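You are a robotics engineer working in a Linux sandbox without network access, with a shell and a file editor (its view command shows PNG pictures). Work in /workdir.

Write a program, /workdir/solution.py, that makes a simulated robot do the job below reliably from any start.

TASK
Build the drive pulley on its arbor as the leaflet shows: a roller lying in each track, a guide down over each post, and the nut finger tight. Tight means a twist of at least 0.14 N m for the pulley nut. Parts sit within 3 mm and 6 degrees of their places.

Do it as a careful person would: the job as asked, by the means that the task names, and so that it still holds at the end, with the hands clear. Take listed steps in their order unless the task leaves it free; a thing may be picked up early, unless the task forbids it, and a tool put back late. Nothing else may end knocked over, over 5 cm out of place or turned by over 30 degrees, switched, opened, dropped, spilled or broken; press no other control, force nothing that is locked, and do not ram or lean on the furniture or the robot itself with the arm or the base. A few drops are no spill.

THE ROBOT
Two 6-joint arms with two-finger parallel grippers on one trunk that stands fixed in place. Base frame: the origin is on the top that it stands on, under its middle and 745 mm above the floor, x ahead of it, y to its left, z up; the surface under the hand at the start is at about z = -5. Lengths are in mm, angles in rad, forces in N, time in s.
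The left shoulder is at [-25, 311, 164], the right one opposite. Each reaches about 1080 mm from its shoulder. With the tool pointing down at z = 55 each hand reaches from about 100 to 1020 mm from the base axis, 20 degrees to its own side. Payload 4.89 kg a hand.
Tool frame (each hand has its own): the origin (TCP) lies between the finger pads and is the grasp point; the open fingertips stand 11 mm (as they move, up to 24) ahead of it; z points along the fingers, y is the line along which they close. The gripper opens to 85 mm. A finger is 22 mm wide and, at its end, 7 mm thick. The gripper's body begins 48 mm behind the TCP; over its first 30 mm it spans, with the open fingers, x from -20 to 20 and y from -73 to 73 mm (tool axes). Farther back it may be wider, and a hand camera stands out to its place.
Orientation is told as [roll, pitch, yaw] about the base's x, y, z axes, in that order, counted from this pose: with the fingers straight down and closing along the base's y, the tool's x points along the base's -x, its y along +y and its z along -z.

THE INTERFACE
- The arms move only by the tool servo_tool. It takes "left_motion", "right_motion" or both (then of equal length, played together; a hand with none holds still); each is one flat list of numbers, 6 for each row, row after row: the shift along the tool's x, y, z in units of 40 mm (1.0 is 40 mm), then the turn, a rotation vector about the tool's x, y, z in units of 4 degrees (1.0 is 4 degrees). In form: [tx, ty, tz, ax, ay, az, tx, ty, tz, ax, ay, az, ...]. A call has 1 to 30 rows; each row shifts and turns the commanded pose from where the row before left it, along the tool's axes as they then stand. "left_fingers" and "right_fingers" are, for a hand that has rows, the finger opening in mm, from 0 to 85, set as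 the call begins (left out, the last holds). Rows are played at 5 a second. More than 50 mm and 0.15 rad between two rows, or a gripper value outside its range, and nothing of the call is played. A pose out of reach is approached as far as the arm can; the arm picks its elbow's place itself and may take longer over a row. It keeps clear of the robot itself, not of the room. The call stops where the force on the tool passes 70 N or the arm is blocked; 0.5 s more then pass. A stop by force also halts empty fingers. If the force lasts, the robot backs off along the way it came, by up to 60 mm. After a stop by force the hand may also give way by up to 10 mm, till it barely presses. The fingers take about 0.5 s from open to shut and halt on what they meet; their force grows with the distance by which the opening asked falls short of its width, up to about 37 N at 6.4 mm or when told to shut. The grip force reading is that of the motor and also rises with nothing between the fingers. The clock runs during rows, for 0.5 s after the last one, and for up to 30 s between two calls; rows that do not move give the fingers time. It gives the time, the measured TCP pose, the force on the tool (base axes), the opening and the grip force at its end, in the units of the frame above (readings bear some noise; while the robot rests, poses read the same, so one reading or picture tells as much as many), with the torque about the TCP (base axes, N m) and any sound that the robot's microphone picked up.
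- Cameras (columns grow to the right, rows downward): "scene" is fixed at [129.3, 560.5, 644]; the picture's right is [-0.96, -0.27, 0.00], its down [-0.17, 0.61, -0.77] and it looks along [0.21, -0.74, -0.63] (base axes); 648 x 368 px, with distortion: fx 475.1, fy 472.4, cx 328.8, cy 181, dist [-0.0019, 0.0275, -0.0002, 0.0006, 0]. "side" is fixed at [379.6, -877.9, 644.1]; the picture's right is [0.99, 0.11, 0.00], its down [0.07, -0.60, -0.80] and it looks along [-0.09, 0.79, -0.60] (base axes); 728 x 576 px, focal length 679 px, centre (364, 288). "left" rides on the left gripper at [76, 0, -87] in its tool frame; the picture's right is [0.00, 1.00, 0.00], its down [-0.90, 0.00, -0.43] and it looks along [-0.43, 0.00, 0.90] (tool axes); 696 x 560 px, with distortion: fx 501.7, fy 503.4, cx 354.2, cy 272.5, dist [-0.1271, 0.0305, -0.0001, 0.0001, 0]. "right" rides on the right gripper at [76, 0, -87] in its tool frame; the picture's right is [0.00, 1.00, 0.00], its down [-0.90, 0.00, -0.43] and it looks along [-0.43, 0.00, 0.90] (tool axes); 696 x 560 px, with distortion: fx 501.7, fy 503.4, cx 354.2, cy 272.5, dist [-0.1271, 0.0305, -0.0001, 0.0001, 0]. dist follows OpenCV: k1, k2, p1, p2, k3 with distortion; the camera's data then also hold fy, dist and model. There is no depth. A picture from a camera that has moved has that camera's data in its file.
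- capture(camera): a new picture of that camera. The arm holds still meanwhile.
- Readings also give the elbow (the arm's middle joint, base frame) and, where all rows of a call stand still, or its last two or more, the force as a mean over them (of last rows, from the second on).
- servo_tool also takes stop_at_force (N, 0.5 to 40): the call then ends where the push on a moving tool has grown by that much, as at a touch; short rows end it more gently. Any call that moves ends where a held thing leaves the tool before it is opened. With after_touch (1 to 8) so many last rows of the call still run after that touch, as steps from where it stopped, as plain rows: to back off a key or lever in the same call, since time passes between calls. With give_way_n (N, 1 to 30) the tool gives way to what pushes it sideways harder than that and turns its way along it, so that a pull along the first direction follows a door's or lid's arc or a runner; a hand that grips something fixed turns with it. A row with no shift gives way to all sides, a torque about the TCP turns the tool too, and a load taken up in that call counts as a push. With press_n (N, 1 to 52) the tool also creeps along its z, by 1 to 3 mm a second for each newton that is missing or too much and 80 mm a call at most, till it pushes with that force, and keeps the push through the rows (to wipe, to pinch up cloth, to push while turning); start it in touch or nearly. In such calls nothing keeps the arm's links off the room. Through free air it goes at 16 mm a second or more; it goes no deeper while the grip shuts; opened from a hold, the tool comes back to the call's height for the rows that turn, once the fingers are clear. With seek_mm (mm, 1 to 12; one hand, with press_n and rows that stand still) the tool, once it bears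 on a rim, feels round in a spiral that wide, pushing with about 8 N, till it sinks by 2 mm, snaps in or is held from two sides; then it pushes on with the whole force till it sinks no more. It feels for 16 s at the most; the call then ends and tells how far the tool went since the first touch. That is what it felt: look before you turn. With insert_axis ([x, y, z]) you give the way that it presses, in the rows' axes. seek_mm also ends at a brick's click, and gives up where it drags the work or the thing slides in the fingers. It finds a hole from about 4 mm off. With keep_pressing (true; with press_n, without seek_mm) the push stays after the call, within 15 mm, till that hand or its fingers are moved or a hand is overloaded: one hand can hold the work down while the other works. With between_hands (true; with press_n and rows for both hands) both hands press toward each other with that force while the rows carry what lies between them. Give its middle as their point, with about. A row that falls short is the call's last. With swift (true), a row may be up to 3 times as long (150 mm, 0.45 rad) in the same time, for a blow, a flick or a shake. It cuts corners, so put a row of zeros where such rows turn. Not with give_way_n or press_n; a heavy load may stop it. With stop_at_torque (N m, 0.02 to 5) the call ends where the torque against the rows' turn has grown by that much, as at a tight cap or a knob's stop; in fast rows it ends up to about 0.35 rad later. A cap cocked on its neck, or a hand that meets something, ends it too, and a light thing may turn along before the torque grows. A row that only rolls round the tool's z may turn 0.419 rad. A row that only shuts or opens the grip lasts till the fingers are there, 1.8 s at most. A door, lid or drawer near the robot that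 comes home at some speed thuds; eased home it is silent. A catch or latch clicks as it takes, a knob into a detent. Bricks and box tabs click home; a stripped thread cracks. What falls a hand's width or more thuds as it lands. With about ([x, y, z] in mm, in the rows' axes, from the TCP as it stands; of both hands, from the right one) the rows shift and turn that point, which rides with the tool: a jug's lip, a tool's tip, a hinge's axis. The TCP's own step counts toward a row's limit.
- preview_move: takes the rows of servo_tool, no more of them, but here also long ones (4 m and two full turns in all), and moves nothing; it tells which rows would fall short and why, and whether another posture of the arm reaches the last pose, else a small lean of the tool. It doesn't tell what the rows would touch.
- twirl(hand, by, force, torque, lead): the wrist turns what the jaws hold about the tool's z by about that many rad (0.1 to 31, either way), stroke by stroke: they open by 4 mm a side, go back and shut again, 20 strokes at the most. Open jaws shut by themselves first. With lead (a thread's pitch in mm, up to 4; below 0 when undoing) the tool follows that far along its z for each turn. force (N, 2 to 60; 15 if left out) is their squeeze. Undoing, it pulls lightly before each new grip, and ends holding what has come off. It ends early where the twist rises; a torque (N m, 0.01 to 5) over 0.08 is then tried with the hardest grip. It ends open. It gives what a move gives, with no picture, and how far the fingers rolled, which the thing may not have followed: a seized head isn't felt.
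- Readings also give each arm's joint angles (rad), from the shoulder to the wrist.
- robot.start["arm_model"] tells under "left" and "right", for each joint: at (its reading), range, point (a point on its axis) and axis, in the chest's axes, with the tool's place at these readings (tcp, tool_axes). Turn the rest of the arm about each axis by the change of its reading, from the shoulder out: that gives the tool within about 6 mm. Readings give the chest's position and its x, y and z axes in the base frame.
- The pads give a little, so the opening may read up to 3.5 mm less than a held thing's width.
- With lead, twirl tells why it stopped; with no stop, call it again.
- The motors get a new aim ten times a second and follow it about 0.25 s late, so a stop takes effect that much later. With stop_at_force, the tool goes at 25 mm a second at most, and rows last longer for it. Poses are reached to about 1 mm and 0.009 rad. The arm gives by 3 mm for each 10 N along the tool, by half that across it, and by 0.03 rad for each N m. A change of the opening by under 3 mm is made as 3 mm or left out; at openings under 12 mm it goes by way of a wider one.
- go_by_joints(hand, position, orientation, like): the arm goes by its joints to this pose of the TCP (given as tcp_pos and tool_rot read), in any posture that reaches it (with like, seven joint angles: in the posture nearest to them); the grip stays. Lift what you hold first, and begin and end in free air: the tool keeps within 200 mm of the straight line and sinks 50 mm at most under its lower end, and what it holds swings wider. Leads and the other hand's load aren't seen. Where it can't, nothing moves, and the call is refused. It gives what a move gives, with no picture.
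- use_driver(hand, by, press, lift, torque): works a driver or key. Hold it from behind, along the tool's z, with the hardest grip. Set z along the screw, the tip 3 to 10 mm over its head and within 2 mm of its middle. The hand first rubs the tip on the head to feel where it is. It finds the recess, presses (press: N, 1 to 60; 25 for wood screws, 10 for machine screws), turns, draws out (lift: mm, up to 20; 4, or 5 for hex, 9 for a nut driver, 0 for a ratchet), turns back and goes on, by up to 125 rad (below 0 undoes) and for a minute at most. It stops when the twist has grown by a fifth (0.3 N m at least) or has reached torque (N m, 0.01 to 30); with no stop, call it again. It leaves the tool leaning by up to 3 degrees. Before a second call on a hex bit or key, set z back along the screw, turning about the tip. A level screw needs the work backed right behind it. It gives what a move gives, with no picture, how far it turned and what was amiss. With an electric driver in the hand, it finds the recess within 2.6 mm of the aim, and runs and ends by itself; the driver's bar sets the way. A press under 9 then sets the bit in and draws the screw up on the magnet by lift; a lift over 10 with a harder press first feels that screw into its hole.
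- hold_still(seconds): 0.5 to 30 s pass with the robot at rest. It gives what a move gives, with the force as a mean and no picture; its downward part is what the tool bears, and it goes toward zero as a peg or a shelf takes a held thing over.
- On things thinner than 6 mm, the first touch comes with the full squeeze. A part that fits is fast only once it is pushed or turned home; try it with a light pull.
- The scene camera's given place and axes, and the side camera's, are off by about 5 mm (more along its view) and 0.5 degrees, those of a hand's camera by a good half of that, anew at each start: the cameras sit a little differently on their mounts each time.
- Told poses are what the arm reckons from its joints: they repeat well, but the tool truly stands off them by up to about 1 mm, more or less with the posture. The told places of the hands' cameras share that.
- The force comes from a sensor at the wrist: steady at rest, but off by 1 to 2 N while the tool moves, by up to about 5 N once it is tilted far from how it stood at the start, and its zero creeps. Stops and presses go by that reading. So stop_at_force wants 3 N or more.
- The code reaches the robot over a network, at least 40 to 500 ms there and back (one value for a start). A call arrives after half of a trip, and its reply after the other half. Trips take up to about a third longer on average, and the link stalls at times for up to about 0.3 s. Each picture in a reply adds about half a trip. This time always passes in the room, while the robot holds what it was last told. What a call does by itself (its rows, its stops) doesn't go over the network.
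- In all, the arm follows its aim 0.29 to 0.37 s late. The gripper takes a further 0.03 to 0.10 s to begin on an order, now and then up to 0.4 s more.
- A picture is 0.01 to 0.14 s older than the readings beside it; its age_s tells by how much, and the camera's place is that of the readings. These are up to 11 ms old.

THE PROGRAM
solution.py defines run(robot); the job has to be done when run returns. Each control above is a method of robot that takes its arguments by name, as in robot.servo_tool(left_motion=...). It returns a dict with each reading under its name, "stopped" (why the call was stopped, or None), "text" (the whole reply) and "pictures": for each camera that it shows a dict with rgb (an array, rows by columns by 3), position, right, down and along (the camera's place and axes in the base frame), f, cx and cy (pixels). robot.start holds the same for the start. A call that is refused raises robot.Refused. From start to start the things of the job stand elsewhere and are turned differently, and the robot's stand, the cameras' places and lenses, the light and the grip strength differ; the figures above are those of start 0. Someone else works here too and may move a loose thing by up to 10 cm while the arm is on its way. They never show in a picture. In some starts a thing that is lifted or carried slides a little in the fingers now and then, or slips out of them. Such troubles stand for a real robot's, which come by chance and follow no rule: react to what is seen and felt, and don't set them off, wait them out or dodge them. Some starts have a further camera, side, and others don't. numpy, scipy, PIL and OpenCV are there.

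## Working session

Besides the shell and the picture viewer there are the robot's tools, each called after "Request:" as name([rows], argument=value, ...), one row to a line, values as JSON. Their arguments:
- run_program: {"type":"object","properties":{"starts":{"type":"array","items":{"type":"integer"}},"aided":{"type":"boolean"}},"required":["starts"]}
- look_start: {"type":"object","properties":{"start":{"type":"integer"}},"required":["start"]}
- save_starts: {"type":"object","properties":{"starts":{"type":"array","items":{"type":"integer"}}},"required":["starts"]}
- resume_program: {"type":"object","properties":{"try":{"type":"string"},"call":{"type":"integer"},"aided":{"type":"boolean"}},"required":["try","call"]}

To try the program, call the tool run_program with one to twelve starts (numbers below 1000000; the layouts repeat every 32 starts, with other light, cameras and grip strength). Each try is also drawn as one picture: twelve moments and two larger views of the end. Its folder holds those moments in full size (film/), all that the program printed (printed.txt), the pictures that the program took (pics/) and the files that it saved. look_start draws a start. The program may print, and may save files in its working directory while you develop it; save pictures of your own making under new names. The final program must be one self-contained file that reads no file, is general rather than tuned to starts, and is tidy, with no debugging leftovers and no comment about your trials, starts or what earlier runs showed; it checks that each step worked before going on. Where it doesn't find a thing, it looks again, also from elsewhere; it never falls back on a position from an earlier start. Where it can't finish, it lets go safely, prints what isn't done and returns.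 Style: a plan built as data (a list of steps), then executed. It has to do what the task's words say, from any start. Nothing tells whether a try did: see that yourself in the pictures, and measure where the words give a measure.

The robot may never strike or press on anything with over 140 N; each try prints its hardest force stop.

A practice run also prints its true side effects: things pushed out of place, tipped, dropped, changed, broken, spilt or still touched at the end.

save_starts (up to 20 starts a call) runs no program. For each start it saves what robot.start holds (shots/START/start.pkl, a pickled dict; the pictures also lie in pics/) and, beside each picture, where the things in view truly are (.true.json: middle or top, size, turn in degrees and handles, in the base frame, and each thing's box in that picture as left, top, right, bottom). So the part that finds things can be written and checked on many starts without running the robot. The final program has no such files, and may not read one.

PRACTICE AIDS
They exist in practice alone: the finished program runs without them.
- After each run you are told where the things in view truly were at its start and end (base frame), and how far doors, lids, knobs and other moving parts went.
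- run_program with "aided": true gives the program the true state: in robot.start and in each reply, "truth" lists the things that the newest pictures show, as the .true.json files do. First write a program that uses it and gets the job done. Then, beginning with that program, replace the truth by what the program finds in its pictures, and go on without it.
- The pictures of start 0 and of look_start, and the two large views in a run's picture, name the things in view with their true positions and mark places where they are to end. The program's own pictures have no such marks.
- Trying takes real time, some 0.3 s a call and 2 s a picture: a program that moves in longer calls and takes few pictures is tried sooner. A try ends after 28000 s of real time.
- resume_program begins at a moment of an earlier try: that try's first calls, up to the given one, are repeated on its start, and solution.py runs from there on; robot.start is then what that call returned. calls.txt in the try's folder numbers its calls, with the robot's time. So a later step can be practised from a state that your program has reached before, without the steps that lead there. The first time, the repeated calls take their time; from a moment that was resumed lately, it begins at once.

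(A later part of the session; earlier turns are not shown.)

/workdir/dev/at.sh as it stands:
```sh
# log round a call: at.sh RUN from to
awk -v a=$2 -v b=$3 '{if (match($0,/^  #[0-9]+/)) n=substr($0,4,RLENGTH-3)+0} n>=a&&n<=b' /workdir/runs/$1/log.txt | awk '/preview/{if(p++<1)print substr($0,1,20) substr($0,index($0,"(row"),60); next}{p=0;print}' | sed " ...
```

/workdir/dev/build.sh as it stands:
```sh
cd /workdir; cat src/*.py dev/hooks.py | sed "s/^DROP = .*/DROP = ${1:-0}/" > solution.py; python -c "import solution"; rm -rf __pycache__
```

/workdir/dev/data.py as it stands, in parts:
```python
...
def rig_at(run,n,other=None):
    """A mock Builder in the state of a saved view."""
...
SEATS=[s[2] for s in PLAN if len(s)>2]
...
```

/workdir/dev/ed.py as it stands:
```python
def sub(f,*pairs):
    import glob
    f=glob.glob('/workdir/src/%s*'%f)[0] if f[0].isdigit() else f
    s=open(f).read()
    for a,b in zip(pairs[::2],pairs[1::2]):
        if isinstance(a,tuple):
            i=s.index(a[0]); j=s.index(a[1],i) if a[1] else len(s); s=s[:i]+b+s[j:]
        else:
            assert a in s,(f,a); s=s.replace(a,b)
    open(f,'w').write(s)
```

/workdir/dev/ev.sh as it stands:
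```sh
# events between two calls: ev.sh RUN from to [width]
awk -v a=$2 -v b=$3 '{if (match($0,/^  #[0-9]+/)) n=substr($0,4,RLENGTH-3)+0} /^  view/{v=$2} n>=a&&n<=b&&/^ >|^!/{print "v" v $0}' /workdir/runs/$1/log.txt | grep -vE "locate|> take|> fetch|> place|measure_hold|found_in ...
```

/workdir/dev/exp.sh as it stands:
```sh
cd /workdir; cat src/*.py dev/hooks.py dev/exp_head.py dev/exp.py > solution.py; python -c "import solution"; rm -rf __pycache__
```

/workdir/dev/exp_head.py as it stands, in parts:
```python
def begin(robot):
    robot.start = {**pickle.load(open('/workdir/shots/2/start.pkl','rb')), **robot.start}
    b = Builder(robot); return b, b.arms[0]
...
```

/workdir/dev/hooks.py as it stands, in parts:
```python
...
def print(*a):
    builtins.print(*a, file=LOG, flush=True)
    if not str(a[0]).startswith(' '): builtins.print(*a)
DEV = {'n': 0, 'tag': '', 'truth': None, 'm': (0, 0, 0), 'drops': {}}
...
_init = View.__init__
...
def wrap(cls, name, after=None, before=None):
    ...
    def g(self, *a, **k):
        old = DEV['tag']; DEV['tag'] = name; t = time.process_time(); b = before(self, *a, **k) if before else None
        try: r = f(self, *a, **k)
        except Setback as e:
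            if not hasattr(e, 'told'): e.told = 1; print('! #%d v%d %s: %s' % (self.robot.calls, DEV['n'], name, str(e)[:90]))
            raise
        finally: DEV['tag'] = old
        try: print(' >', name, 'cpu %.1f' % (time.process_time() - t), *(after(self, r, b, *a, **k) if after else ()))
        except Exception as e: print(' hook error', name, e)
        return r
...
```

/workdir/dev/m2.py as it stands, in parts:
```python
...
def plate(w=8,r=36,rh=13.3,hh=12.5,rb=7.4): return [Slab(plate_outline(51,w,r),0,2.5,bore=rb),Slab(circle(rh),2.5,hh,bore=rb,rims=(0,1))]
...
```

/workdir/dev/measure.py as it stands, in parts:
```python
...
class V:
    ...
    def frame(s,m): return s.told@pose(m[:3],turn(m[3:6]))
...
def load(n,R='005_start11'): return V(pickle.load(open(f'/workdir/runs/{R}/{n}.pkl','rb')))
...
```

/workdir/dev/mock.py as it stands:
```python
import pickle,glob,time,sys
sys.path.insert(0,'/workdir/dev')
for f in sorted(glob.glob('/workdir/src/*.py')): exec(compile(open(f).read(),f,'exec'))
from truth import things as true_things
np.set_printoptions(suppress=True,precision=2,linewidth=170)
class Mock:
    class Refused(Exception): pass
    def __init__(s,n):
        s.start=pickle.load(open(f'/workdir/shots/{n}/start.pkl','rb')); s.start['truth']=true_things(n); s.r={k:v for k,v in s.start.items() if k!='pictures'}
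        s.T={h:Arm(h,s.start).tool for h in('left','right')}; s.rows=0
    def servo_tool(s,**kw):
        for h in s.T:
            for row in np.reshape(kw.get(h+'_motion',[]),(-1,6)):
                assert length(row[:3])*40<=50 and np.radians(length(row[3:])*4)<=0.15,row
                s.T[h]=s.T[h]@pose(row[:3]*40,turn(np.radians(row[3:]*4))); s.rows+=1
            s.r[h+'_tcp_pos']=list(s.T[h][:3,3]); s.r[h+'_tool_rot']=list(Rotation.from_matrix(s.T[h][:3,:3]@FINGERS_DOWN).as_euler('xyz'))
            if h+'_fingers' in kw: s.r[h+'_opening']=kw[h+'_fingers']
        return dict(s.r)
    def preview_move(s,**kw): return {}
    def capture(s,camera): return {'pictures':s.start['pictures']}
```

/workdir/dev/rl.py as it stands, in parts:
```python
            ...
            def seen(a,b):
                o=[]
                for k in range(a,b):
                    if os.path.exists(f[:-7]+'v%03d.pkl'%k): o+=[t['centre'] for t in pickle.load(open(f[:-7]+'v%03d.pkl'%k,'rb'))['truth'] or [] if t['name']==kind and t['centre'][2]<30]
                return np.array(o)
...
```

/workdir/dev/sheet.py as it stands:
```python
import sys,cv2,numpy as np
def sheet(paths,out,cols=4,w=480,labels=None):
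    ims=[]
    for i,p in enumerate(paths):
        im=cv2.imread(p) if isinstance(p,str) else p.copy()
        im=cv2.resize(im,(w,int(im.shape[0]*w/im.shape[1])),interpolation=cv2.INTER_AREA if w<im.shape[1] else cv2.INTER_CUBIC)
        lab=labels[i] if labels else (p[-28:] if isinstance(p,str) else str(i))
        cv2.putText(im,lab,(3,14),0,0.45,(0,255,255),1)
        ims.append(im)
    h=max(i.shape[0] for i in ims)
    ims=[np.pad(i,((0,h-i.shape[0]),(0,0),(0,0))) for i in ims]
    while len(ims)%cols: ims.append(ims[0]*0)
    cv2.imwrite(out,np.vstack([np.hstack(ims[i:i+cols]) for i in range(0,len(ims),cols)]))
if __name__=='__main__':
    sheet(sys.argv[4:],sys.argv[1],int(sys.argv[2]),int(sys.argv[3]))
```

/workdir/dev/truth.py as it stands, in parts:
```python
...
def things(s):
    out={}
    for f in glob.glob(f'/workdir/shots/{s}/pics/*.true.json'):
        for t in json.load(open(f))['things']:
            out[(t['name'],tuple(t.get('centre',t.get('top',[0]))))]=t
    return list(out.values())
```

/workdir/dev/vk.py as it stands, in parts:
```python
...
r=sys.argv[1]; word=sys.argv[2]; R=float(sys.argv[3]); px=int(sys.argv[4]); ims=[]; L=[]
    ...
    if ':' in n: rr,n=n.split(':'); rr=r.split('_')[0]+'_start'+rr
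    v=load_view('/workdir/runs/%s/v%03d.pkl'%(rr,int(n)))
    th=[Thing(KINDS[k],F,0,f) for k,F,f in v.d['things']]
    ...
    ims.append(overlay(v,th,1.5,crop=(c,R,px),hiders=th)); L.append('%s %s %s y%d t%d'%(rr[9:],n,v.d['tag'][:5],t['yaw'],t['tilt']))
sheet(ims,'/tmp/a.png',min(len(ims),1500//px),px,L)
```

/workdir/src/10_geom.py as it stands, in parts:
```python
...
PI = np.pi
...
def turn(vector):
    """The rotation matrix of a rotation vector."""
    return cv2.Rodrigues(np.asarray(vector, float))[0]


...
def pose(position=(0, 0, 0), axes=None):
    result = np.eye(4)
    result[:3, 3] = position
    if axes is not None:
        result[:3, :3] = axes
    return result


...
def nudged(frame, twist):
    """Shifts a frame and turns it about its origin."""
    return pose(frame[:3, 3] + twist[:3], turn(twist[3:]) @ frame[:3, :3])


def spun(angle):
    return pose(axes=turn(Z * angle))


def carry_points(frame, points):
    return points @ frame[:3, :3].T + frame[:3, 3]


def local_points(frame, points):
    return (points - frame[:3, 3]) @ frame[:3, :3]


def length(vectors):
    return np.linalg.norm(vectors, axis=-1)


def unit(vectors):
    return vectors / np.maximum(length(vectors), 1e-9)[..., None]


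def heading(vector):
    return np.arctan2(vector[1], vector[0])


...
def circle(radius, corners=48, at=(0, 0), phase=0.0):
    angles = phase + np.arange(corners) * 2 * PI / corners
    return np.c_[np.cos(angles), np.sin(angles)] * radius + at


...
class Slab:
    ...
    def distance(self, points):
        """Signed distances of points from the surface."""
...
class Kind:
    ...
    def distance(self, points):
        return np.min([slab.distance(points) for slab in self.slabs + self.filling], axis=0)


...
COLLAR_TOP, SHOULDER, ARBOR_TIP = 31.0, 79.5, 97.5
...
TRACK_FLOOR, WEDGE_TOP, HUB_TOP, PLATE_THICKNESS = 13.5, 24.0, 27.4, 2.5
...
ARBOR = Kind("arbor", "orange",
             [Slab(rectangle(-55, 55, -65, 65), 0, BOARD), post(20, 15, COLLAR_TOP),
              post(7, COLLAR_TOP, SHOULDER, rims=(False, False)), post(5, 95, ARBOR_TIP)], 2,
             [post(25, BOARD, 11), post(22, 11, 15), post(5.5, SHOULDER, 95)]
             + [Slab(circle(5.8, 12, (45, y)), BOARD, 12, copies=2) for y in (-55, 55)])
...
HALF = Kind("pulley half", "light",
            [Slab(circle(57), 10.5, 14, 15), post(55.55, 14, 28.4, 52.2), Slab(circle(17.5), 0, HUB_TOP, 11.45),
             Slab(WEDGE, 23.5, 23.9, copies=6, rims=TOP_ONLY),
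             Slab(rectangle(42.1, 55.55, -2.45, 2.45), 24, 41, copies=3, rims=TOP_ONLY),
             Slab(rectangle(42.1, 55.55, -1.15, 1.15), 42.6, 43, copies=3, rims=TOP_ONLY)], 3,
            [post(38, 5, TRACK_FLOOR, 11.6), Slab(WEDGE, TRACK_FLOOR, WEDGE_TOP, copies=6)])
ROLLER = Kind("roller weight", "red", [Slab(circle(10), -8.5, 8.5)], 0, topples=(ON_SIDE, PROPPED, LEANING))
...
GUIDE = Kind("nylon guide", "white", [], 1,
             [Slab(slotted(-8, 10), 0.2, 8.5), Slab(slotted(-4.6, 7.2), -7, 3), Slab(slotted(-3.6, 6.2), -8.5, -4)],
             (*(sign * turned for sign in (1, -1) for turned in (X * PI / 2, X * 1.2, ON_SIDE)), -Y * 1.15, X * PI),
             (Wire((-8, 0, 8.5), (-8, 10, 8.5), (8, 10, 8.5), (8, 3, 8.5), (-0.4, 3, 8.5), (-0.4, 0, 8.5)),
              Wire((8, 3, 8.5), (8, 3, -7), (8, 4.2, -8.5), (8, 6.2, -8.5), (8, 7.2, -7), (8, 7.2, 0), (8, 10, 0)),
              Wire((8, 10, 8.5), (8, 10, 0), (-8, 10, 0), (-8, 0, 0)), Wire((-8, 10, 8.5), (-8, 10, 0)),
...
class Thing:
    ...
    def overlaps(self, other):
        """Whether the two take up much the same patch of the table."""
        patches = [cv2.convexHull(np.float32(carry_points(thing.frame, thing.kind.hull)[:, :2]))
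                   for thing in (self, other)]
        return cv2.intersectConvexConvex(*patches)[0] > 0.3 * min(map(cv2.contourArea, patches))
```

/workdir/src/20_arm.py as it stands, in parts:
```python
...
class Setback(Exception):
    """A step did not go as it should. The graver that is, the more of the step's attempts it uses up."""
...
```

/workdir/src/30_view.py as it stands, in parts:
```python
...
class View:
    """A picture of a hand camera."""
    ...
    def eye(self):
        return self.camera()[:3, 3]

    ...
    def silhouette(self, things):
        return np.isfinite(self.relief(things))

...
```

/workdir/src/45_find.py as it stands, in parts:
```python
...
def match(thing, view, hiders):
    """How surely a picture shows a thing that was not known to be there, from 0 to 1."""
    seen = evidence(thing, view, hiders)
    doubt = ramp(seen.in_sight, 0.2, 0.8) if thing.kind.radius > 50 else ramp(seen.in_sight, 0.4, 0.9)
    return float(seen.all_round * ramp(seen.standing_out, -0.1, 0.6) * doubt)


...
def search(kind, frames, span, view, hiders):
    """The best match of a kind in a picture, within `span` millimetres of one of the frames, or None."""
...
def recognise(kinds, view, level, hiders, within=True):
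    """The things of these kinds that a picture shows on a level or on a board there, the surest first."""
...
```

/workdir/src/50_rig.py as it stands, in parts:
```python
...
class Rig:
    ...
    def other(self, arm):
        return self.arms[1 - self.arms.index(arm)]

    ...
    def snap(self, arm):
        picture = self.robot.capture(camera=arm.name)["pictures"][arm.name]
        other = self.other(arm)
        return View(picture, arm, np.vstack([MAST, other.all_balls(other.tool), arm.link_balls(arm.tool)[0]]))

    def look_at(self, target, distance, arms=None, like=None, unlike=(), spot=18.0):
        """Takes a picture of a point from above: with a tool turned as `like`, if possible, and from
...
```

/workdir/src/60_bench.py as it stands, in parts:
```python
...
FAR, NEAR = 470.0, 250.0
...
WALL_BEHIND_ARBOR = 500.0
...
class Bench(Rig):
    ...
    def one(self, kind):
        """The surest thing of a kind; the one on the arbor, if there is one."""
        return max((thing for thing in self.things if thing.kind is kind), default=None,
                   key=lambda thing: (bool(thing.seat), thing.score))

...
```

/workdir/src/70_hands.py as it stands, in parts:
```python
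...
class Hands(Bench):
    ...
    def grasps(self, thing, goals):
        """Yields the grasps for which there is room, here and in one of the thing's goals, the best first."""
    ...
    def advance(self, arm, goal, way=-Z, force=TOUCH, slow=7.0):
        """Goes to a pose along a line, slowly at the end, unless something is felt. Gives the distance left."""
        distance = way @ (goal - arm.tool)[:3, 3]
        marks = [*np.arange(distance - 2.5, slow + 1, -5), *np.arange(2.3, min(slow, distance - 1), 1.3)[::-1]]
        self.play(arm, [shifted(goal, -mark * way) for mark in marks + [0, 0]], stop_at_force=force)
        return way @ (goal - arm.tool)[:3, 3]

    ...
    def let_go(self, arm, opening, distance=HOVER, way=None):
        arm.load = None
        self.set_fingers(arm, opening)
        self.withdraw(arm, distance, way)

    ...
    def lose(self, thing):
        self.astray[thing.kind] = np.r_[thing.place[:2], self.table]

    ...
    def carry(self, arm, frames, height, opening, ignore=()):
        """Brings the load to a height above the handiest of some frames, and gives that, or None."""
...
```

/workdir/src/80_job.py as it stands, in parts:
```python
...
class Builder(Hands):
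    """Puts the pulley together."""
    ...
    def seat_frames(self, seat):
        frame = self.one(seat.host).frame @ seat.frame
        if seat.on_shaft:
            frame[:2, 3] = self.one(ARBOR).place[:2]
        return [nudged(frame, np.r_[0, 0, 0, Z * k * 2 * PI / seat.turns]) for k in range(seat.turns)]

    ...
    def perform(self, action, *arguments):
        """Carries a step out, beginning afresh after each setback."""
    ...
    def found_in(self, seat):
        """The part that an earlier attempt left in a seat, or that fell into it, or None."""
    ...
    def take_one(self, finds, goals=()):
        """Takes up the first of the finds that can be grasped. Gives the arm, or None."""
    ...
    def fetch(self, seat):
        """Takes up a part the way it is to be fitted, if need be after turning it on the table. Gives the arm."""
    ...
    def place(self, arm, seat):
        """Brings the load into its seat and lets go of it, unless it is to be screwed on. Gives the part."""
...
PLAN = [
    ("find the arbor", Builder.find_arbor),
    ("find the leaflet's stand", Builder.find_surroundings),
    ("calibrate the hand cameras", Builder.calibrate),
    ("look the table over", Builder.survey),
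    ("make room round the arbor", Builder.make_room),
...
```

```bash
cd /workdir/dev; cat vk.py | head -20; sh ev.sh 039_start89 376 540 110 | grep -E "sits|found|mount|reach|!" | awk '{printf "%s | ", $0} END{print ""}' | sed 's/ > sits nylon guide//g; s/ off \[[^]]*\]//g'; cat > sv.py <<'E'
# sv.py cols width RUN:n ... -> /tmp/a.png (whole views)
import sys,pickle,cv2,numpy as np
cols,w=int(sys.argv[1]),int(sys.argv[2]); ims=[]
for a in sys.argv[3:]:
    if ':' in a: r,a=a.split(':')
    im=cv2.imdecode(pickle.load(open('/workdir/runs/%s/v%03d.pkl'%(r,int(a)),'rb'))['png'],1)[:,:,::-1].copy()
    im=cv2.resize(im,(w,w*560//696),interpolation=cv2.INTER_AREA); cv2.putText(im,r[4:]+' v'+a,(4,14),0,.5,(0,255,255),1); ims.append(im)
while len(ims)%cols: ims.append(0*ims[0])
cv2.imwrite('/tmp/a.png',np.vstack([np.hstack(ims[k:k+cols]) for k in range(0,len(ims),cols)]))
E
python sv.py 3 480 039_start87:123 124 125 166 039_start89:77 79
```

```text
from data import *
# vk.py run kindword radius px n n ..: crops round the true place of the thing of that kind nearest the picture's middle, with what recognise finds
r=sys.argv[1]; word=sys.argv[2]; R=float(sys.argv[3]); px=int(sys.argv[4]); ims=[]; L=[]
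for n in sys.argv[5:]:
    rr=r
    if ':' in n: rr,n=n.split(':'); rr=r.split('_')[0]+'_start'+rr
    v=load_view('/workdir/runs/%s/v%03d.pkl'%(rr,int(n)))
    th=[Thing(KINDS[k],F,0,f) for k,F,f in v.d['things']]
    if v.d['load']: th.append(Thing(KINDS[v.d['load'][0]],v.tool@v.d['load'][1]))
    aim=v.project(carry_points(v.tool,Z*(75 if v.d['tag']=='reach_for' else 25))) if v.d['tag'] in('reach_for','measure_hold') else v.centre
    ts=[t for t in v.d['truth'] or [] if word in t['name']] or [dict(centre=t.place,yaw=0,tilt=-1) for t in th if word in t.kind.name]
    t=min(ts,key=lambda t:length(v.project(np.array(t['centre']))-aim)); c=np.array(t['centre'])
    if v.d['tag'] in('fetch','survey','make_room'):
        th=[x for x in th if x.seat or x.kind not in SMALL_PARTS+(RAIL,RAILS)]; th=th+recognise(SMALL_PARTS,v,v.d['table'],th)
    th=[x for x in th if x.kind is not LEAFLET and length(x.place-c)<R+x.kind.radius]
    ims.append(overlay(v,th,1.5,crop=(c,R,px),hiders=th)); L.append('%s %s %s y%d t%d'%(rr[9:],n,v.d['tag'][:5],t['yaw'],t['tilt']))
sheet(ims,'/tmp/a.png',min(len(ims),1500//px),px,L)
v80 False m 0.76 c 0.27 | v84 > reach_for nylon guide [ 408.56 -154.91 67.25] moved [-2.13 -0.1 -7.67] [-0.1 -0.6 0.8] foot 61.9 m 0.72  | v86 False m 0.79 c 0.23 | v87 False m 0.76 c 0.25 | v88 True m 0.74 c 0.29 | v88 > mount nylon guide ============================== | v89 False m 0.11 c -0.01 | v95 > reach_for nylon guide [ 320.63 -297.62 5.48] moved [-0.3 0.27 -0.68] [ 0.7 -0. -0.2] foot 0.2 m 0.78 ('r | v97 True m 0.85 c 0.44 | v97 > mount nylon guide ============================== | v98 False m 0.06 c -0.02 | v104 > reach_for nylon guide [ 223.44 -335.15 5.07] moved [-0.55 0.22 -1.05] [0.7 0.1 0. ] foot -0.3 m 0.81 (' | v106 True m 0.79 c 0.31 | v106 > mount nylon guide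 ============================== | v108 > reach_for pulley washer [ 558.49 -205.3 16.04] moved [-0.01 -0.05 2.38] [-0. -0. -0.7] foot 18.0 m 0.89 | v110 > sits pulley washer True m 0.86 c 0.88 | v110 > mount pulley washer ============================== | v112 > reach_for pulley nut [ 253.46 -106.61 3.52] moved [-0.11 0.31 -0.23] [ 0. -0.7 -0.8] foot 0.7 m 0.85 (' | v114 > sits pulley nut True m 0.66 c 0.70 | v114 > mount pulley nut ============================== | v115 > sits ramp plate True m 0.94 c 0.86 | v115 True m 0.79 c 0.49 | v115 True m 0.80 c 0.50 | v115 True m 0.77 c 0.47 | v115 > sits pulley nut True m 0.65 c 0.66 | 
```

View /tmp/a.png

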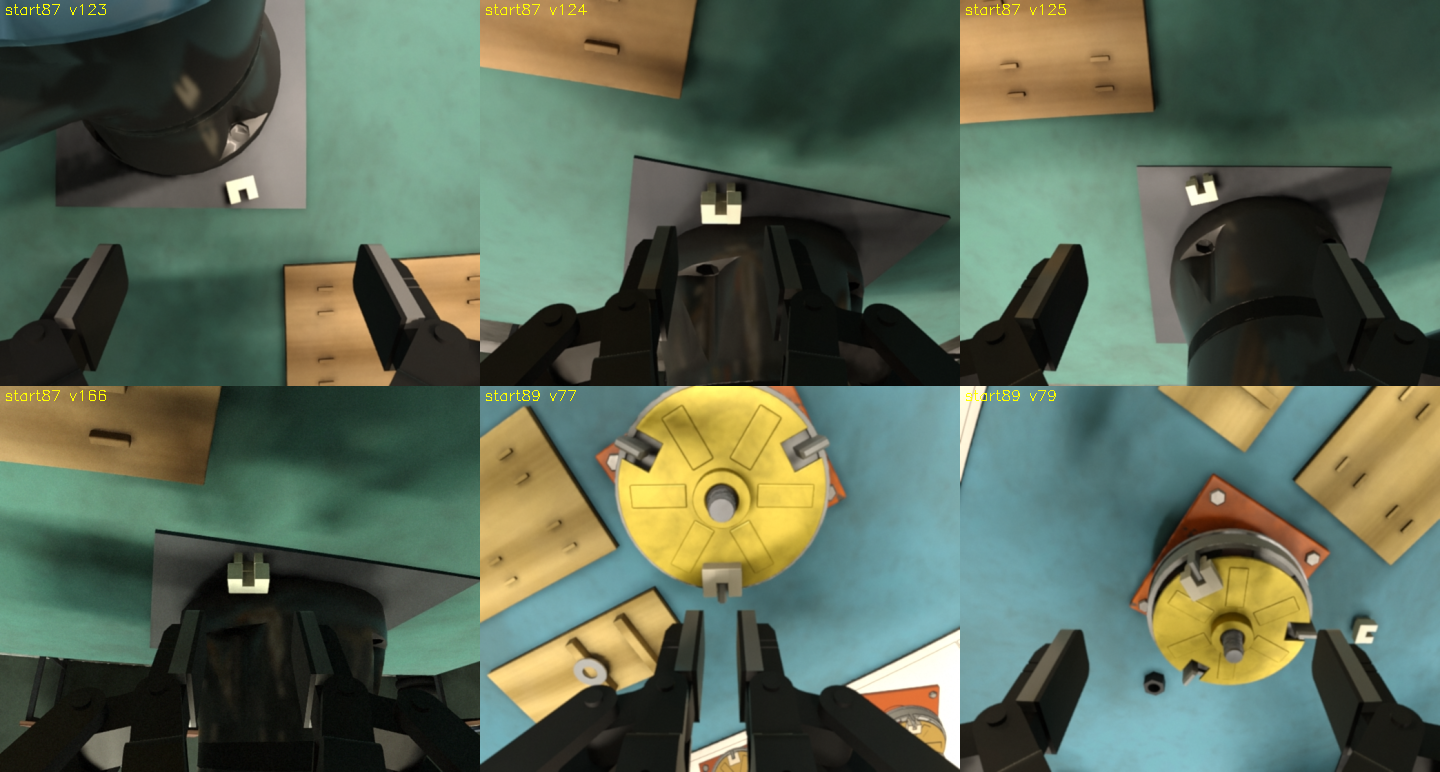

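```bash
cd /workdir/dev; cat > st.py <<'E'
import re,glob,collections,numpy as np,sys
D=collections.defaultdict(list)
for f in glob.glob('/workdir/runs/0[3-9]*/log.txt'):
    tag=''
    for l in open(f):
        m=re.match(r'  view (\d+) \w+ (\w+)',l)
        if m: n,tag=m.groups()
        m=re.search(r'> sits cpu \S+ (.*) (True|False) m (\S+) c (\S+)',l)
        if m: D[m[1],tag=='found_in'].append((float(m[3]),float(m[4]),m[2][0],f.split('/')[3].replace('_start','_')+':'+n))
for (k,fi),L in sorted(D.items()):
    A=np.array([x[:2] for x in L])
    if not fi:
        print(k,len(L),'m',np.percentile(A[:,0],[0,5,50]).round(2),'c',np.percentile(A[:,1],[0,5,50]).round(2),'| rejected:',*['%.2f/%.2f %s'%(x[0],x[1],x[3]) for x in L if x[2]=='F'][:9])
    else:
        F=[x for x in L if x[2]=='F']
        print('   absent?',len(F),*['%.2f/%.2f %s'%(x[0],x[1],x[3]) for x in sorted(F,key=lambda x:-x[0]-x[1])[:4]],'| max m',max([x[0] for x in F],default=0),'| found',*['%.2f/%.2f'%x[:2] for x in L if x[2]=='T'][:6])
E
python st.py
```

```text
black spacer ring 59 m [0.31 0.85 0.9 ] c [0.   0.79 0.84] | rejected: 0.39/0.00 030_34:34 0.31/0.00 030_40:31
   absent? 13 0.56/0.00 034_56:32 0.46/0.01 039_94:33 0.41/0.00 034_48:31 0.39/0.00 037_77:32 | max m 0.56 | found 0.89/0.80 0.87/0.81 0.91/0.87 0.96/0.80
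nylon guide 305 m [-0.01  0.15  0.83] c [-0.03  0.04  0.58] | rejected: 0.80/0.20 039_89:77 0.75/0.25 039_89:78 0.76/0.28 039_89:79 0.79/0.23 039_89:86 0.76/0.25 039_89:87 0.21/0.11 030_40:139 -0.01/0.01 030_40:148 0.11/0.00 030_40:162 0.14/0.02 030_40:175
   absent? 16 0.76/0.27 039_89:80 0.20/0.01 034_54:89 0.13/0.07 037_78:95 0.16/0.01 034_50:206 | max m 0.76 | found
pulley half 59 m [0.   0.05 0.72] c [-0.01  0.02  0.88] | rejected: 0.00/-0.01 030_46:59 0.07/0.01 030_36:46 0.05/0.01 030_36:54 0.03/0.04 030_23:76 0.01/0.02 030_39:42
   absent? 10 0.22/0.52 034_61:90 0.22/0.45 034_61:46 0.16/0.48 034_50:60 0.16/0.47 034_50:111 | max m 0.22 | found
pulley nut 96 m [0.11 0.48 0.67] c [0.15 0.59 0.67] | rejected: 0.17/0.50 030_36:127 0.11/0.45 030_36:134 0.17/0.15 030_38:153 0.11/0.55 030_39:185
   absent? 11 0.29/0.53 034_59:120 0.24/0.58 034_48:122 0.26/0.47 034_50:270 0.19/0.54 034_58:169 | max m 0.29 | found
pulley washer 53 m [0.46 0.5  0.84] c [0.03 0.04 0.91] | rejected: 0.55/0.04 030_23:232 0.55/0.05 030_23:239 0.46/0.04 030_23:246 0.48/0.03 030_23:253 0.51/0.04 030_23:260 0.52/0.04 030_23:267 0.46/0.03 030_23:274
   absent? 15 0.61/0.08 034_56:120 0.59/0.07 034_56:172 0.60/0.05 034_50:217 0.60/0.04 034_48:112 | max m 0.61 | found
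ramp plate 99 m [0.14 0.71 0.87] c [-0.11  0.53  0.88] | rejected: 0.26/-0.05 030_42:143 0.30/-0.05 030_42:191 0.15/-0.02 030_40:89 0.14/0.01 030_55:76 0.20/-0.11 030_55:124
   absent? 3 0.24/0.03 039_96:67 0.25/0.02 036_74:71 0.17/0.03 034_49:70 | max m 0.25 | found 0.84/0.91 0.90/0.85 0.60/0.85 0.77/0.87 0.60/0.90 0.62/0.88
roller weight 369 m [-0.17 -0.03  0.81] c [-0.09 -0.01  0.92] | rejected: -0.01/0.00 030_35:53 -0.08/-0.01 030_35:62 0.13/0.00 030_35:71 -0.03/-0.02 030_35:80 0.01/-0.07 030_35:89 0.15/0.00 030_45:46 -0.14/-0.04 030_45:62 -0.03/-0.01 030_45:71 0.17/0.00 030_45:80
   absent? 68 0.58/0.42 039_91:108 0.28/0.66 039_91:125 0.19/0.74 039_91:77 0.36/0.36 039_91:155 | max m 0.58 | found 0.37/0.62 0.46/0.71
steel bush 66 m [-0.02  0.    0.83] c [0.18 0.23 0.37] | rejected: -0.02/0.28 030_35:34 0.02/0.27 030_42:41 -0.01/0.27 030_42:55 0.00/0.23 030_34:44 -0.01/0.24 030_46:41 0.00/0.26 030_55:35 0.03/0.23 030_36:35 0.01/0.23 030_23:35 0.06/0.18 030_23:56
   absent? 6 0.04/0.25 037_81:36 0.03/0.25 037_81:44 -0.04/0.29 037_81:58 -0.01/0.25 034_48:42 | max m 0.04 | found
```

```bash
cd /workdir/dev; cat >> st.py <<'E'
print()
for (k,fi),L in sorted(D.items()):
    T=[x for x in L if x[2]=='T']
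    if T and (not fi or 'roller' in k): print(k,fi,'low m:',*['%.2f/%.2f %s'%(x[0],x[1],x[3]) for x in sorted(T)[:5]],'low c:',*['%.2f/%.2f'%(x[0],x[1]) for x in sorted(T,key=lambda x:x[1])[:4]])
E
python st.py | tail -9
```

```text
black spacer ring False low m: 0.84/0.88 030_35:31 0.85/0.77 036_68:29 0.85/0.84 036_63:30 0.86/0.81 034_62:35 0.86/0.85 037_77:40 low c: 0.85/0.77 0.94/0.79 0.96/0.80 0.91/0.81
nylon guide False low m: 0.54/0.39 034_56:106 0.68/0.47 037_83:91 0.71/0.35 037_83:75 0.71/0.44 030_40:133 0.71/0.62 036_64:138 low c: 0.74/0.29 0.79/0.31 0.75/0.32 0.83/0.34
pulley half False low m: 0.65/0.74 030_23:85 0.65/0.83 034_59:51 0.66/0.87 039_89:44 0.67/0.76 037_76:38 0.68/0.88 034_49:43 low c: 0.65/0.74 0.67/0.76 0.71/0.79 0.70/0.80
pulley nut False low m: 0.47/0.59 037_83:91 0.48/0.64 039_95:102 0.49/0.70 037_83:90 0.51/0.66 036_74:101 0.52/0.63 034_50:278 low c: 0.59/0.58 0.67/0.59 0.47/0.59 0.70/0.59
pulley washer False low m: 0.65/0.89 037_83:83 0.77/0.90 036_51:80 0.77/0.92 030_39:182 0.78/0.94 036_63:89 0.79/0.90 036_64:133 low c: 0.81/0.87 0.86/0.88 0.88/0.88 0.90/0.88
ramp plate False low m: 0.75/0.91 034_58:118 0.78/0.86 039_95:82 0.78/0.90 030_23:150 0.78/0.93 030_39:121 0.79/0.91 039_90:70 low c: 0.93/0.59 0.84/0.84 0.87/0.85 0.90/0.85
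roller weight False low m: 0.62/0.81 037_83:43 0.67/0.83 039_88:43 0.68/0.84 036_69:49 0.69/0.81 037_67:90 0.69/0.88 039_92:64 low c: 0.83/0.45 0.84/0.45 0.85/0.50 0.86/0.58
roller weight True low m: 0.37/0.62 039_91:124 0.46/0.71 039_91:161 low c: 0.37/0.62 0.46/0.71
steel bush False low m: 0.60/0.29 030_23:73 0.68/0.37 036_64:36 0.71/0.32 037_76:34 0.71/0.37 037_83:31 0.72/0.31 036_70:31 low c: 0.84/0.22 0.82/0.23 0.79/0.27 0.86/0.28
```

```bash
cd /workdir/dev; cat > sr.py <<'E'
# which resting places of a stray roller on the half can be grasped
from data import *
import sys,time
b,arm,v=rig_at('039_start91',77); k=0
b.calibrated=list(b.arms)
b.things=[t for t in b.things if t.kind is not ROLLER]
for t in b.things:
    if t.seat: t.seat=SEATS[k]; k+=1
half=b.one(HALF); base=list(b.things); rng=np.random.default_rng(1)
def drop(F):
    t=Thing(ROLLER,F); P=np.vstack([ROLLER.hull*[1,1,s] for s in (1,.5,0)])
    for z in np.arange(50,20,-.25):
        t.frame=pose([*F[:2,3],half.place[2]+z],F[:3,:3])
        if min(o.distance(carry_points(t.frame,P)).min() for o in b.stack)<-0.6: return t,z
    return t,z
cases=[('A',r,0,turn(Y*PI/2)) for r in (26.5,28,30,33,37,42)]+[('B',r,a,np.eye(3)) for r in (28,33,41) for a in (0,.15,-.15)]
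cases+=[('D',r,a,turn(X*s)) for r in (29,36) for a,s in ((.05,.8),(-.05,-.8))]+[('D2',r,0,turn(Y*s)) for r in (31,38) for s in (.8,-.8)]
cases+=[('C',rng.uniform(24,44),rng.uniform(-1,1),turn(Z*rng.uniform(0,PI))@turn(Y*PI/2)) for _ in range(16)]
out=[]
for name,r,a,R in cases:
    b.things=base+[Thing(ROLLER,b.seat_frames(SEATS[3+k])[0],seat=SEATS[3+k]) for k in range(6) if k!=3]
    t,z=drop(half.frame@spun(3.5*PI/3+a)@pose([r,0,0],R))
    if z>44: continue
    b.things.append(t); t0=time.time()
    g=next(b.grasps(t,b.seat_frames(SEATS[6])),None)
    out.append('%s r%.0f a%.1f z%.1f: %s'%(name,r,a,z,g and 'w%.0f c%.0f'%(g.width,g.cost)))
print(' | '.join(out))
E
time ./py sr.py
```

```text
A r26 a0.0 z25.8: None | A r28 a0.0 z25.8: None | A r30 a0.0 z25.8: None | A r33 a0.0 z25.8: None | A r37 a0.0 z25.8: w17 c11 | A r42 a0.0 z25.8: w17 c3 | B r28 a0.0 z31.8: w20 c27 | B r28 a0.1 z31.8: w20 c27 | B r28 a-0
real	8m22.898s
user	8m22.631s
sys	0m0.193s
```

```bash
cd /workdir/dev; cat py; cat > /tmp/p.py <<'E'
from ed import sub
sub('70','''            flat_sided = thing.kind is GUIDE or max(abs(closing[2]), abs(across[2])) > 0.9
            asides = (0, -3.3, 3.3, -6.5, 6.5, -11.5, 11.5)[:7 if flat_sided else 5]
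''','''            corner_holds = thing.kind is GUIDE or max(abs(closing[2]), abs(across[2])) > 0.4
            asides = (0, -3.3, 3.3, -6.5, 6.5, -11.5, 11.5)[:7 if corner_holds else 5]
''','for spare in (14, 9, 5):','for spare in (14, 9, 5, 2):')
sub('80','''            turns=1, release=(5.5, 7.5), push=4, spread=3)) for''','''            turns=1, release=(5.5, 7.5), push=4, spread=3, signs=(0.58, 0.35))) for''',
'''            finish=Builder.press_home)) for k in range(3)],''','''            finish=Builder.press_home, signs=(0.42, 0.1))) for k in range(3)],''')
sub('30','''        for ball in bodies[seen[:, 2] > bodies[:, 3] + 10]:
            towards = unit(ball[:3] - self.eye)
            across = unit(np.cross(towards, self.told[:3, 0]))
            rim = ball[:3] + circle(ball[3] * 1.08, 12) @ np.array([across, np.cross(towards, across)])
''','''        for ball in bodies[seen[:, 2] > bodies[:, 3] + 10]:
            towards = unit(ball[:3] - self.eye)
            across = unit(np.cross(towards, self.told[:3, 0]))
            radius = np.clip(ball[2] - 5, 0, 1.08 * ball[3])    # a part may lie just in front of the robot's feet
            rim = ball[:3] + circle(radius, 12) @ np.array([across, np.cross(towards, across)])
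''')
E
./py /tmp/p.py; sh build.sh; sed -i "s/^for name,r,a,R in cases:/for name,r,a,R in cases[int(sys.argv[1])::2]:/; s/^print(' | '.join(out))/for k in range(0,len(out),6): print(' | '.join(out[k:k+6]))/" sr.py; (./py sr.py 0 > /tmp/s0.txt 2>&1 &); ./py sr.py 1; sleep 60; cat /tmp/s0.txt
```

```text
#!/bin/sh
cd /workdir/dev; PYTHONPATH=.:$PYTHONPATH python "$@" 2>&1 | cut -c1-220 | head -${N:-60}
A r28 a0.0 z25.8: w20 c39 | A r33 a0.0 z25.8: w17 c17 | A r42 a0.0 z25.8: w17 c3 | B r28 a0.1 z31.8: w20 c27 | B r33 a0.0 z31.8: w20 c24 | B r33 a-0.1 z31.8: w20 c25
B r41 a0.1 z31.8: w20 c25 | D r29 a0.1 z27.2: w20 c37 | D r36 a0.1 z27.2: None | D2 r31 a0.0 z31.0: w20 c25 | D2 r38 a0.0 z31.0: w20 c28 | C r34 a0.9 z42.8: w17 c1
C r41 a-0.2 z33.2: w17 c1 | C r31 a0.6 z41.5: w17 c1 | C r28 a-0.5 z40.5: w17 c1 | C r34 a-0.8 z42.2: w17 c1 | C r25 a0.1 z33.2: w17 c2 | C r36 a-0.5 z33.2: w17 c1
```

```bash
cd /workdir/dev; cat /tmp/s0.txt; cat exp_head.py; sh at.sh 039_start91 345 349 120; ls *.py | tr '\n' ' '
```

```text
A r26 a0.0 z25.8: w20 c41 | A r30 a0.0 z25.8: w20 c39 | A r37 a0.0 z25.8: w17 c11 | B r28 a0.0 z31.8: w20 c27 | B r28 a-0.1 z31.8: w20 c27 | B r33 a0.1 z31.8: w20 c28
B r41 a0.0 z31.8: w20 c25 | B r41 a-0.1 z31.8: w20 c25 | D r29 a-0.1 z27.2: w20 c45 | D r36 a-0.1 z27.2: None | D2 r31 a0.0 z31.0: w20 c23 | D2 r38 a0.0 z31.0: w20 c29
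C r43 a-0.4 z33.8: w17 c1 | C r25 a0.5 z42.2: w17 c1 | C r33 a-0.7 z42.5: w17 c0 | C r30 a-0.0 z28.2: w20 c28 | C r30 a-0.7 z42.0: w17 c5 | C r40 a0.2 z33.2: w17 c0
C r25 a0.3 z36.5: w20 c22 | C r34 a0.0 z32.0: w17 c2

def begin(robot):
    robot.start = {**pickle.load(open('/workdir/shots/2/start.pkl','rb')), **robot.start}
    b = Builder(robot); return b, b.arms[0]
def truth(b, arm, *names):
    b.snap(arm)
    for t in DEV['truth']:
        if any(n in t['name'] for n in names): print('   truth', t['name'], t['centre'], t['yaw'], t['tilt'], t['foot_top_z'])
  #345 right 4  [357.9, -120.8, 149.7] F [0.0, 0.0, -0.1] o 7.5  4 : the held thing left the tool 
! #345 v76 place:  4 : the held thing left the tool; the commanded pose is now the
  #346 right 3 {'right': 7.5} [357.8, -120.8, 149.7] F [-0.1, -0.4, 0.1] o 7.5  
  #347 right 7  [358.0, -120.8, 209.7] F [-0.2, 0.5, -0.8] o 7.5  
  #349 right 7 {'right': 85.0} [355.8, -109.2, 148.5] F [-0.2, 0.6, 0.1] o 84.7  
  view 77 right found_in
 > measure_stack arbor [-0.59  0.76  0.  ] 0.0 pulley half [-0.69  0.59  0.  ] 0.2
 > sits roller weight False m 0.19 c 0.74 off [-0.66  0.11  0.  ]
 > found_in False
ab.py base.py cal.py cal2.py col.py col2.py cr.py d1.py d2.py data.py e1.py e2.py e3.py e4.py e5.py ed.py ev.py exp.py exp_head.py g1.py g2.py gr.py hooks.py m2.py mc.py measure.py mh.py mock.py p.py p1.py p2.py p3.py p4.py p5.py p6.py p7.py p8.py rb.py rb2.py rb3.py rg.py rl.py s1.py sheet.py sl.py slides.py sr.py st.py sv.py t.py tr.py truth.py vk.py vw.py wh.py yb.py yb2.py yw.py yw2.py 
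```

```bash
cd /workdir/dev; cat >> exp_head.py <<'E'
def restore(robot, run, n, *astray):
    """The builder as it was at view n of a run."""
    b, _ = begin(robot); K = {k.name: k for k in globals().values() if isinstance(k, Kind)}
    for i in range(1, n + 1):
        d = pickle.load(open('/workdir/runs/%s/v%03d.pkl' % (run, i), 'rb')); a = [a for a in b.arms if a.name == d['arm']][0]; a.mount = d['mount']; b.active = a
        if i < 16:
            t, o = a.tool, a.opening; a.tool, a.opening = d['tool'], d['opening']; _init(View.__new__(View), {**d['picture'], 'rgb': cv2.imdecode(d['png'], 1)}, a, d['bodies']); a.tool, a.opening = t, o
    seats = [s[2] for s in PLAN if len(s) > 2]
    b.things = [Thing(K[k], F, 0.5, seats.pop(0) if f else None) for k, F, f in d['things']]
    b.table = d['table']; b.unseen_up_to = 0; ar = b.one(ARBOR); b.wall = ar.frame[:3, 0], ar.frame[:3, 0] @ ar.place + WALL_BEHIND_ARBOR
    b.calibrated = list(b.arms); b.parked.add(b.other(b.active))
    for k in astray: b.astray[k] = ar.place.copy()
    return b, seats
E
cat > exp.py <<'E'
def run(robot):
    b, seats = restore(robot, '039_start91', 77, ROLLER)
    for s in seats[:2]: b.perform(Builder.mount, s)
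E
sh exp.sh
```

```text
(no output)
```

Request:
resume_program(try="039_start91", call=347)

```text
start 91: the program crashed; ended at 1845 s after 460 calls; force stops 0; side effects: none; picture: runs/040_start91/film.png
truly, at the start (base frame, mm): black spacer ring middle [425.0, -251.0, 19.0], turned -91.0 degrees; steel bush middle [124.0, -156.0, 17.0], turned -89.0 degrees; pulley half middle [152.0, 50.0, 21.0], turned -81.0 degrees; ramp plate middle [409.0, 98.0, 6.0], turned -134.0 degrees; pulley washer middle [425.0, -301.0, 19.0], turned -91.0 degrees; roller weight middle [402.0, -449.0, 9.0], turned 110.0 degrees; roller weight middle [231.0, -150.0, 9.0], turned -76.0 degrees; roller weight middle [352.0, -215.0, 17.0], turned 177.0 degrees; roller weight middle [545.0, -106.0, 9.0], turned 153.0 degrees; roller weight middle [262.0, -439.0, 9.0], turned -151.0 degrees; roller weight middle [281.0, -129.0, 9.0], turned -92.0 degrees; nylon guide middle [303.0, -93.0, 8.0], turned 81.0 degrees; nylon guide middle [368.0, -6.0, 8.0], turned -1.0 degrees; nylon guide middle [150.0, -202.0, 8.0], turned -11.0 degrees; pulley nut middle [177.0, -67.0, 6.0], turned 77.0 degrees; leaflet middle [673.0, -57.0, 132.0], turned -91.0 degrees
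truly, at the end (base frame, mm): black spacer ring middle [369.0, -100.0, 31.0], turned 74.0 degrees; steel bush middle [370.0, -100.0, 50.0], turned -116.0 degrees; pulley half middle [370.0, -100.0, 54.0], turned -120.0 degrees; ramp plate middle [409.0, 98.0, 6.0], turned -134.0 degrees; pulley washer middle [425.0, -301.0, 19.0], turned -91.0 degrees; roller weight middle [259.0, 27.0, 10.0], turned -31.0 degrees; roller weight middle [342.0, -100.0, 56.0], turned -90.0 degrees; roller weight middle [356.0, -125.0, 59.0], turned 60.0 degrees; roller weight middle [356.0, -76.0, 56.0], turned 30.0 degrees; roller weight middle [248.0, 140.0, 10.0], turned -121.0 degrees; roller weight middle [385.0, -75.0, 56.0], turned 150.0 degrees; nylon guide middle [314.0, 231.0, 8.0], turned -23.0 degrees; nylon guide middle [435.0, 230.0, 8.0], turned 44.0 degrees; nylon guide middle [150.0, -202.0, 8.0], turned -11.0 degrees; pulley nut middle [177.0, -67.0, 6.0], turned 77.0 degrees; roller board middle [312.0, -295.0, 5.0], turned -88.0 degrees
! #25 v7 take: the fingers met something on their way to the roller weight
! #98 v26 place: there is no way to bring the roller weight to its seat
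! #186 v50 place: there is no way to bring the roller weight to its seat
! #188 v50 set_down: stopped in row 15 (right hand): the held thing left the tool; the commanded pose is now th
! #206 v54 take: the fingers met something on their way to the roller weight
! #353 v95 place: there is no way to bring the roller weight to its seat
! #428 v116 place: there is no way to bring the roller weight to its seat
! #460 v124 take: the fingers met something on their way to the roller weight
Traceback (most recent call last):
  File "solution.py", line 2089, in run
    for s in seats[:2]: b.perform(Builder.mount, s)
                        ~~~~~~~~~^^^^^^^^^^^^^^^^^^
  File "solution.py", line 1685, in perform
    return action(self, *arguments)
  File "solution.py", line 2023, in g
    try: r = f(self, *a, **k)
             ~^^^^^^^^^^^^^^^
  File "solution.py", line 1700, in mount
    part = self.found_in(seat) or self.place(self.fetch(seat), seat)
                                             ~~~~~~~~~~^^^^^^
  File "solution.py", line 2023, in g
    try: r = f(self, *a, **k)
             ~^^^^^^^^^^^^^^^
  File "solution.py", line 1739, in fetch
    arm = self.take_one(self.anywhere(seat.kind), self.seat_frames(seat))
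  File "solution.py", line 1732, in take_one
    self.take(thing, grasp)
    ~~~~~~~~~^^^^^^^^^^^^^^
  File "solution.py", line 2023, in g
    try: r = f(self, *a, **k)
             ~^^^^^^^^^^^^^^^
  File "solution.py", line 1531, in take
    raise Setback(f"the fingers met something on their way to the {thing.kind.name}")
<run_path>.Setback: the fingers met something on their way to the roller weight
```

```bash
cd /workdir/dev; grep -E "reach_for.*\[ ?35[0-9.]* +-1[12]" ../runs/040_start91/log.txt | sed 's/.*weight//; s/np.float64//; s/moved.*foot//; s/  */ /g; s/array.*//' | tr '\n' ';' | cut -c1-1500; echo; sh at.sh 040_start91 20 25 150;  sh at.sh 040_start91 203 205 150; python sv.py 3 480 040_start91:5 7 54
```

```text
 view 4 right reach_for eye [ 354. -121. 278.]; [ 355.43 -123.45 56.39] 46.3 m 0.47 None; [ 355.34 -125.06 56.27] 47.5 m 0.84 ('right', (58.5), 22, ; [ 355.17 -125.13 56.97] 48.2 m 0.00 None; view 13 right reach_for eye [ 357. -122. 276.]; [ 355.54 -125.28 56.95] 48.2 m 0.28 None; [ 358.83 -126.12 58.74] 48.3 m 0.32 None; [ 358.6 -126.64 58.32] 48.3 m 0.25 None; [ 357.81 -119.4 66.19] 57.4 m 0.38 None; view 32 left reach_for eye [ 354. -116. 269.]; [ 357.29 -118.59 63.17] 54.4 m 0.15 None; [ 357.38 -127.59 66.05] 57.2 m 0.41 None; [ 355.73 -124.22 57.62] 47.5 m 0.69 ('right', (54.5), 22, ; [ 355.36 -124.99 56.44] 47.7 m 0.02 None; [ 352.22 -127.87 62.65] 52.9 m 0.22 None; [ 357.96 -127.79 55.31] 46.5 m 0.60 None; [ 358.84 -126.2 55.89] 45.2 m 0.68 None; [ 359.03 -127.33 54.35] 43.2 m 0.62 None; [ 359.28 -126.23 58.04] 47.6 m 0.29 None; [ 359.01 -120.1 66.17] 57.4 m 0.40 None; view 101 left reach_for eye [ 351. -112. 278.]; [ 351.26 -112.25 76.54] 65.2 m 0.41 None; [ 357.78 -120.47 57.46] 48.7 m 0.12 None; [ 352.93 -125.78 55.84] 46.2 m 0.29 None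; [ 352.08 -120.49 60.21] 51.4 m 0.23 None; [ 355.54 -125.16 58.11] 49.3 m 0.00 None; view 123 right reach_for eye [ 357. -122. 275.]; [ 355.4 -124.79 57.77] 49.0 m 0.73 ('right', (65.4), 22, ;

  #20 right 24 {'right': 22.0} [374.0, -93.6, 123.3] F [0.2, -1.1, 2.1] o 22.1  
  view 7 right reach_for
 > locate roller weight [ 355.29 -125.06   56.36] up [-1.   -0.   -0.01] 0.84
 > reach_for roller weight [ 355.34 -125.06   56.27] moved [ 0.21 -0.09 -9.05] [ 0.  -0.   0.2] foot 47.5 m 0.84 ('right', (58.5), 22, array([ 1., -0.
  #23 right 3 {'right': 22.0} [367.8, -104.2, 107.0] F [0.2, 0.1, 2.0] o 22.1  
  #24 right 10 {'saf': 5.0} [359.6, -118.5, 85.3] F [0.4, 1.1, 3.5] o 22.1  10 : TOUCH 
  #25 right 6  [375.0, -93.0, 124.8] F [-0.4, -0.2, 1.4] o 22.1  
! #25 v7 take: the fingers met something on their way to the roller weight
  #204 right 3 {'right': 22.0} [349.6, -135.9, 111.2] F [0.0, 1.1, -0.3] o 22.4  
  #205 right 10 {'saf': 5.0} [351.5, -133.2, 93.7] F [0.8, 1.1, 1.1] o 22.4  6 : TOUCH 
```

View /tmp/a.png

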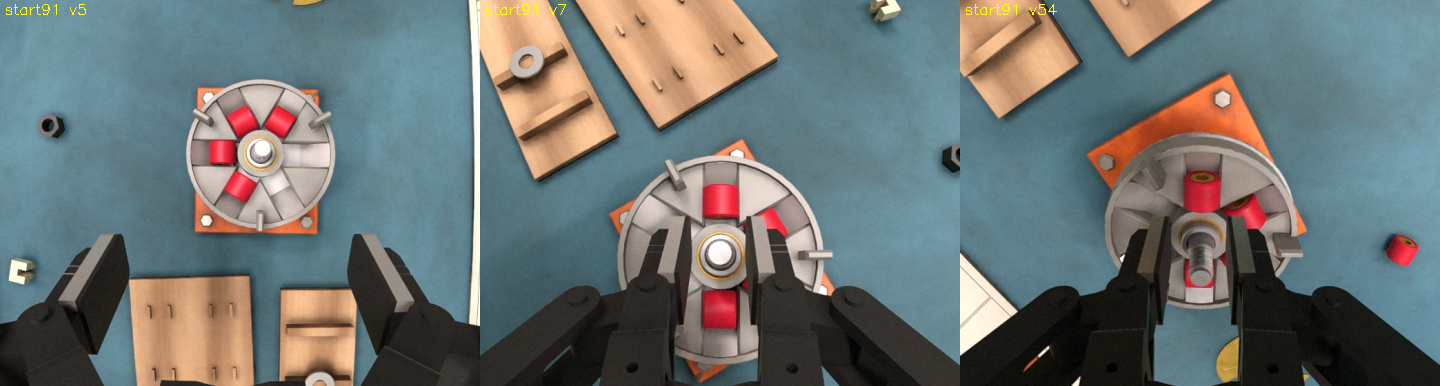

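```bash
cd /workdir/dev; cat > /tmp/p.py <<'E'
from ed import sub
sub('70','''        if self.advance(arm, tool, tool[:3, 2]) > 1.5:
''','''        if self.advance(arm, tool, tool[:3, 2]) > (1.5 if grasp.fitting else 6):
''')
sub('60','''                level = plate.place[2] + PLATE_THICKNESS if plate and plate.seat else half.place[2] + WEDGE_TOP
                others = [thing for thing in hiders + found if thing.kind is kind]
                found += recognise([kind], view, level, hiders, view.silhouette([half]) & ~view.silhouette(others))
        return found
''','''                level = plate.place[2] + PLATE_THICKNESS if plate and plate.seat else half.place[2] + WEDGE_TOP
                within = view.silhouette([half]) & ~view.silhouette([thing for thing in hiders + found if thing.kind is kind])
                lying = [thing for sunk in (0, 8)[:1 + (kind is ROLLER)]    # a roller may lie askew in a track
                         for thing in recognise([kind], view, level - sunk, hiders, within)]
                found += [thing for thing in lying
                          if not any(rival.score > thing.score and rival.overlaps(thing) for rival in lying)]
        return found
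''')
E
./py /tmp/p.py
cat >> exp_head.py <<'E'
def state(b, arm, word):
    b.snap(arm); h = b.one(HALF); out = []
    for t in DEV['truth'] or []:
        p = local_points(h.frame, np.array(t['centre'])); r = length(p[:2])
        if word in t['name'] and r < 90 and not any(s.kind.name == t['name'] and length(s.place - t['centre']) < 5 for s in b.stack):
            out.append('r%.0f a%.0f z%.1f y%.0f t%.0f' % (r, np.degrees(heading(p)) % 360, p[2], (t['yaw'] - np.degrees(heading(t['centre'] - h.place))) % 180, t['tilt']))
    return ' / '.join(out)
def drop_test(b, seat, rng, count, word):
    """Drops the part over the pulley again and again, and recovers it."""
    for i in range(count):
        def get(b):
            part = b.found_in(seat)
            if part:
                print('  fell in'); part.seat = None; part.frame = b.seat_frames(seat)[0]
                arm = b.take_one([(part, b.look_at(part.place, NEAR))], b.seat_frames(seat))
                if arm and arm.grasp.fitting: return arm
                raise Setback('test could not lift it out')
            return b.fetch(seat)
        def go(b):
            arm = get(b); F = b.seat_frames(seat)[0]; up = b.table + ARBOR_TIP + 16 - Thing(seat.kind, F).foot
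            F = nudged(F, np.r_[rng.normal(0, 9, 2), 0, 0, 0, rng.normal(0, 0.5)])
            if b.carry(arm, [F, nudged(F, np.r_[0, 0, 0, 0, 0, .5]), nudged(F, np.r_[0, 0, 0, 0, 0, -.5])], up, 30, b.things) is None: raise Setback('test no way', 0.3)
            b.lose(arm.held); b.let_go(arm, arm.opening + 8, 60, Z); return arm
        arm = b.perform(go)
        print('DROP %d #%d v%d: %s' % (i, b.robot.calls, DEV['n'], state(b, arm, word)))
    b.perform(Builder.mount, seat)
E
cat > exp.py <<'E'
def run(robot):
    b, seats = restore(robot, '039_start91', 77, ROLLER); rng = np.random.default_rng(0)
    try:
        b.perform(Builder.mount, seats[0]); print('mounted')
        drop_test(b, seats[1], rng, 8, 'roller w'); drop_test(b, seats[2], rng, 10, 'roller w')
    except Setback as e: print('FAIL', e)
E
sh exp.sh; sed -i "s/str(e)\[:90\]/str(e).split('hand): ')[-1].split('; the comm')[0][:70]/" hooks.py; sh exp.sh
```

```text
(no output)
```

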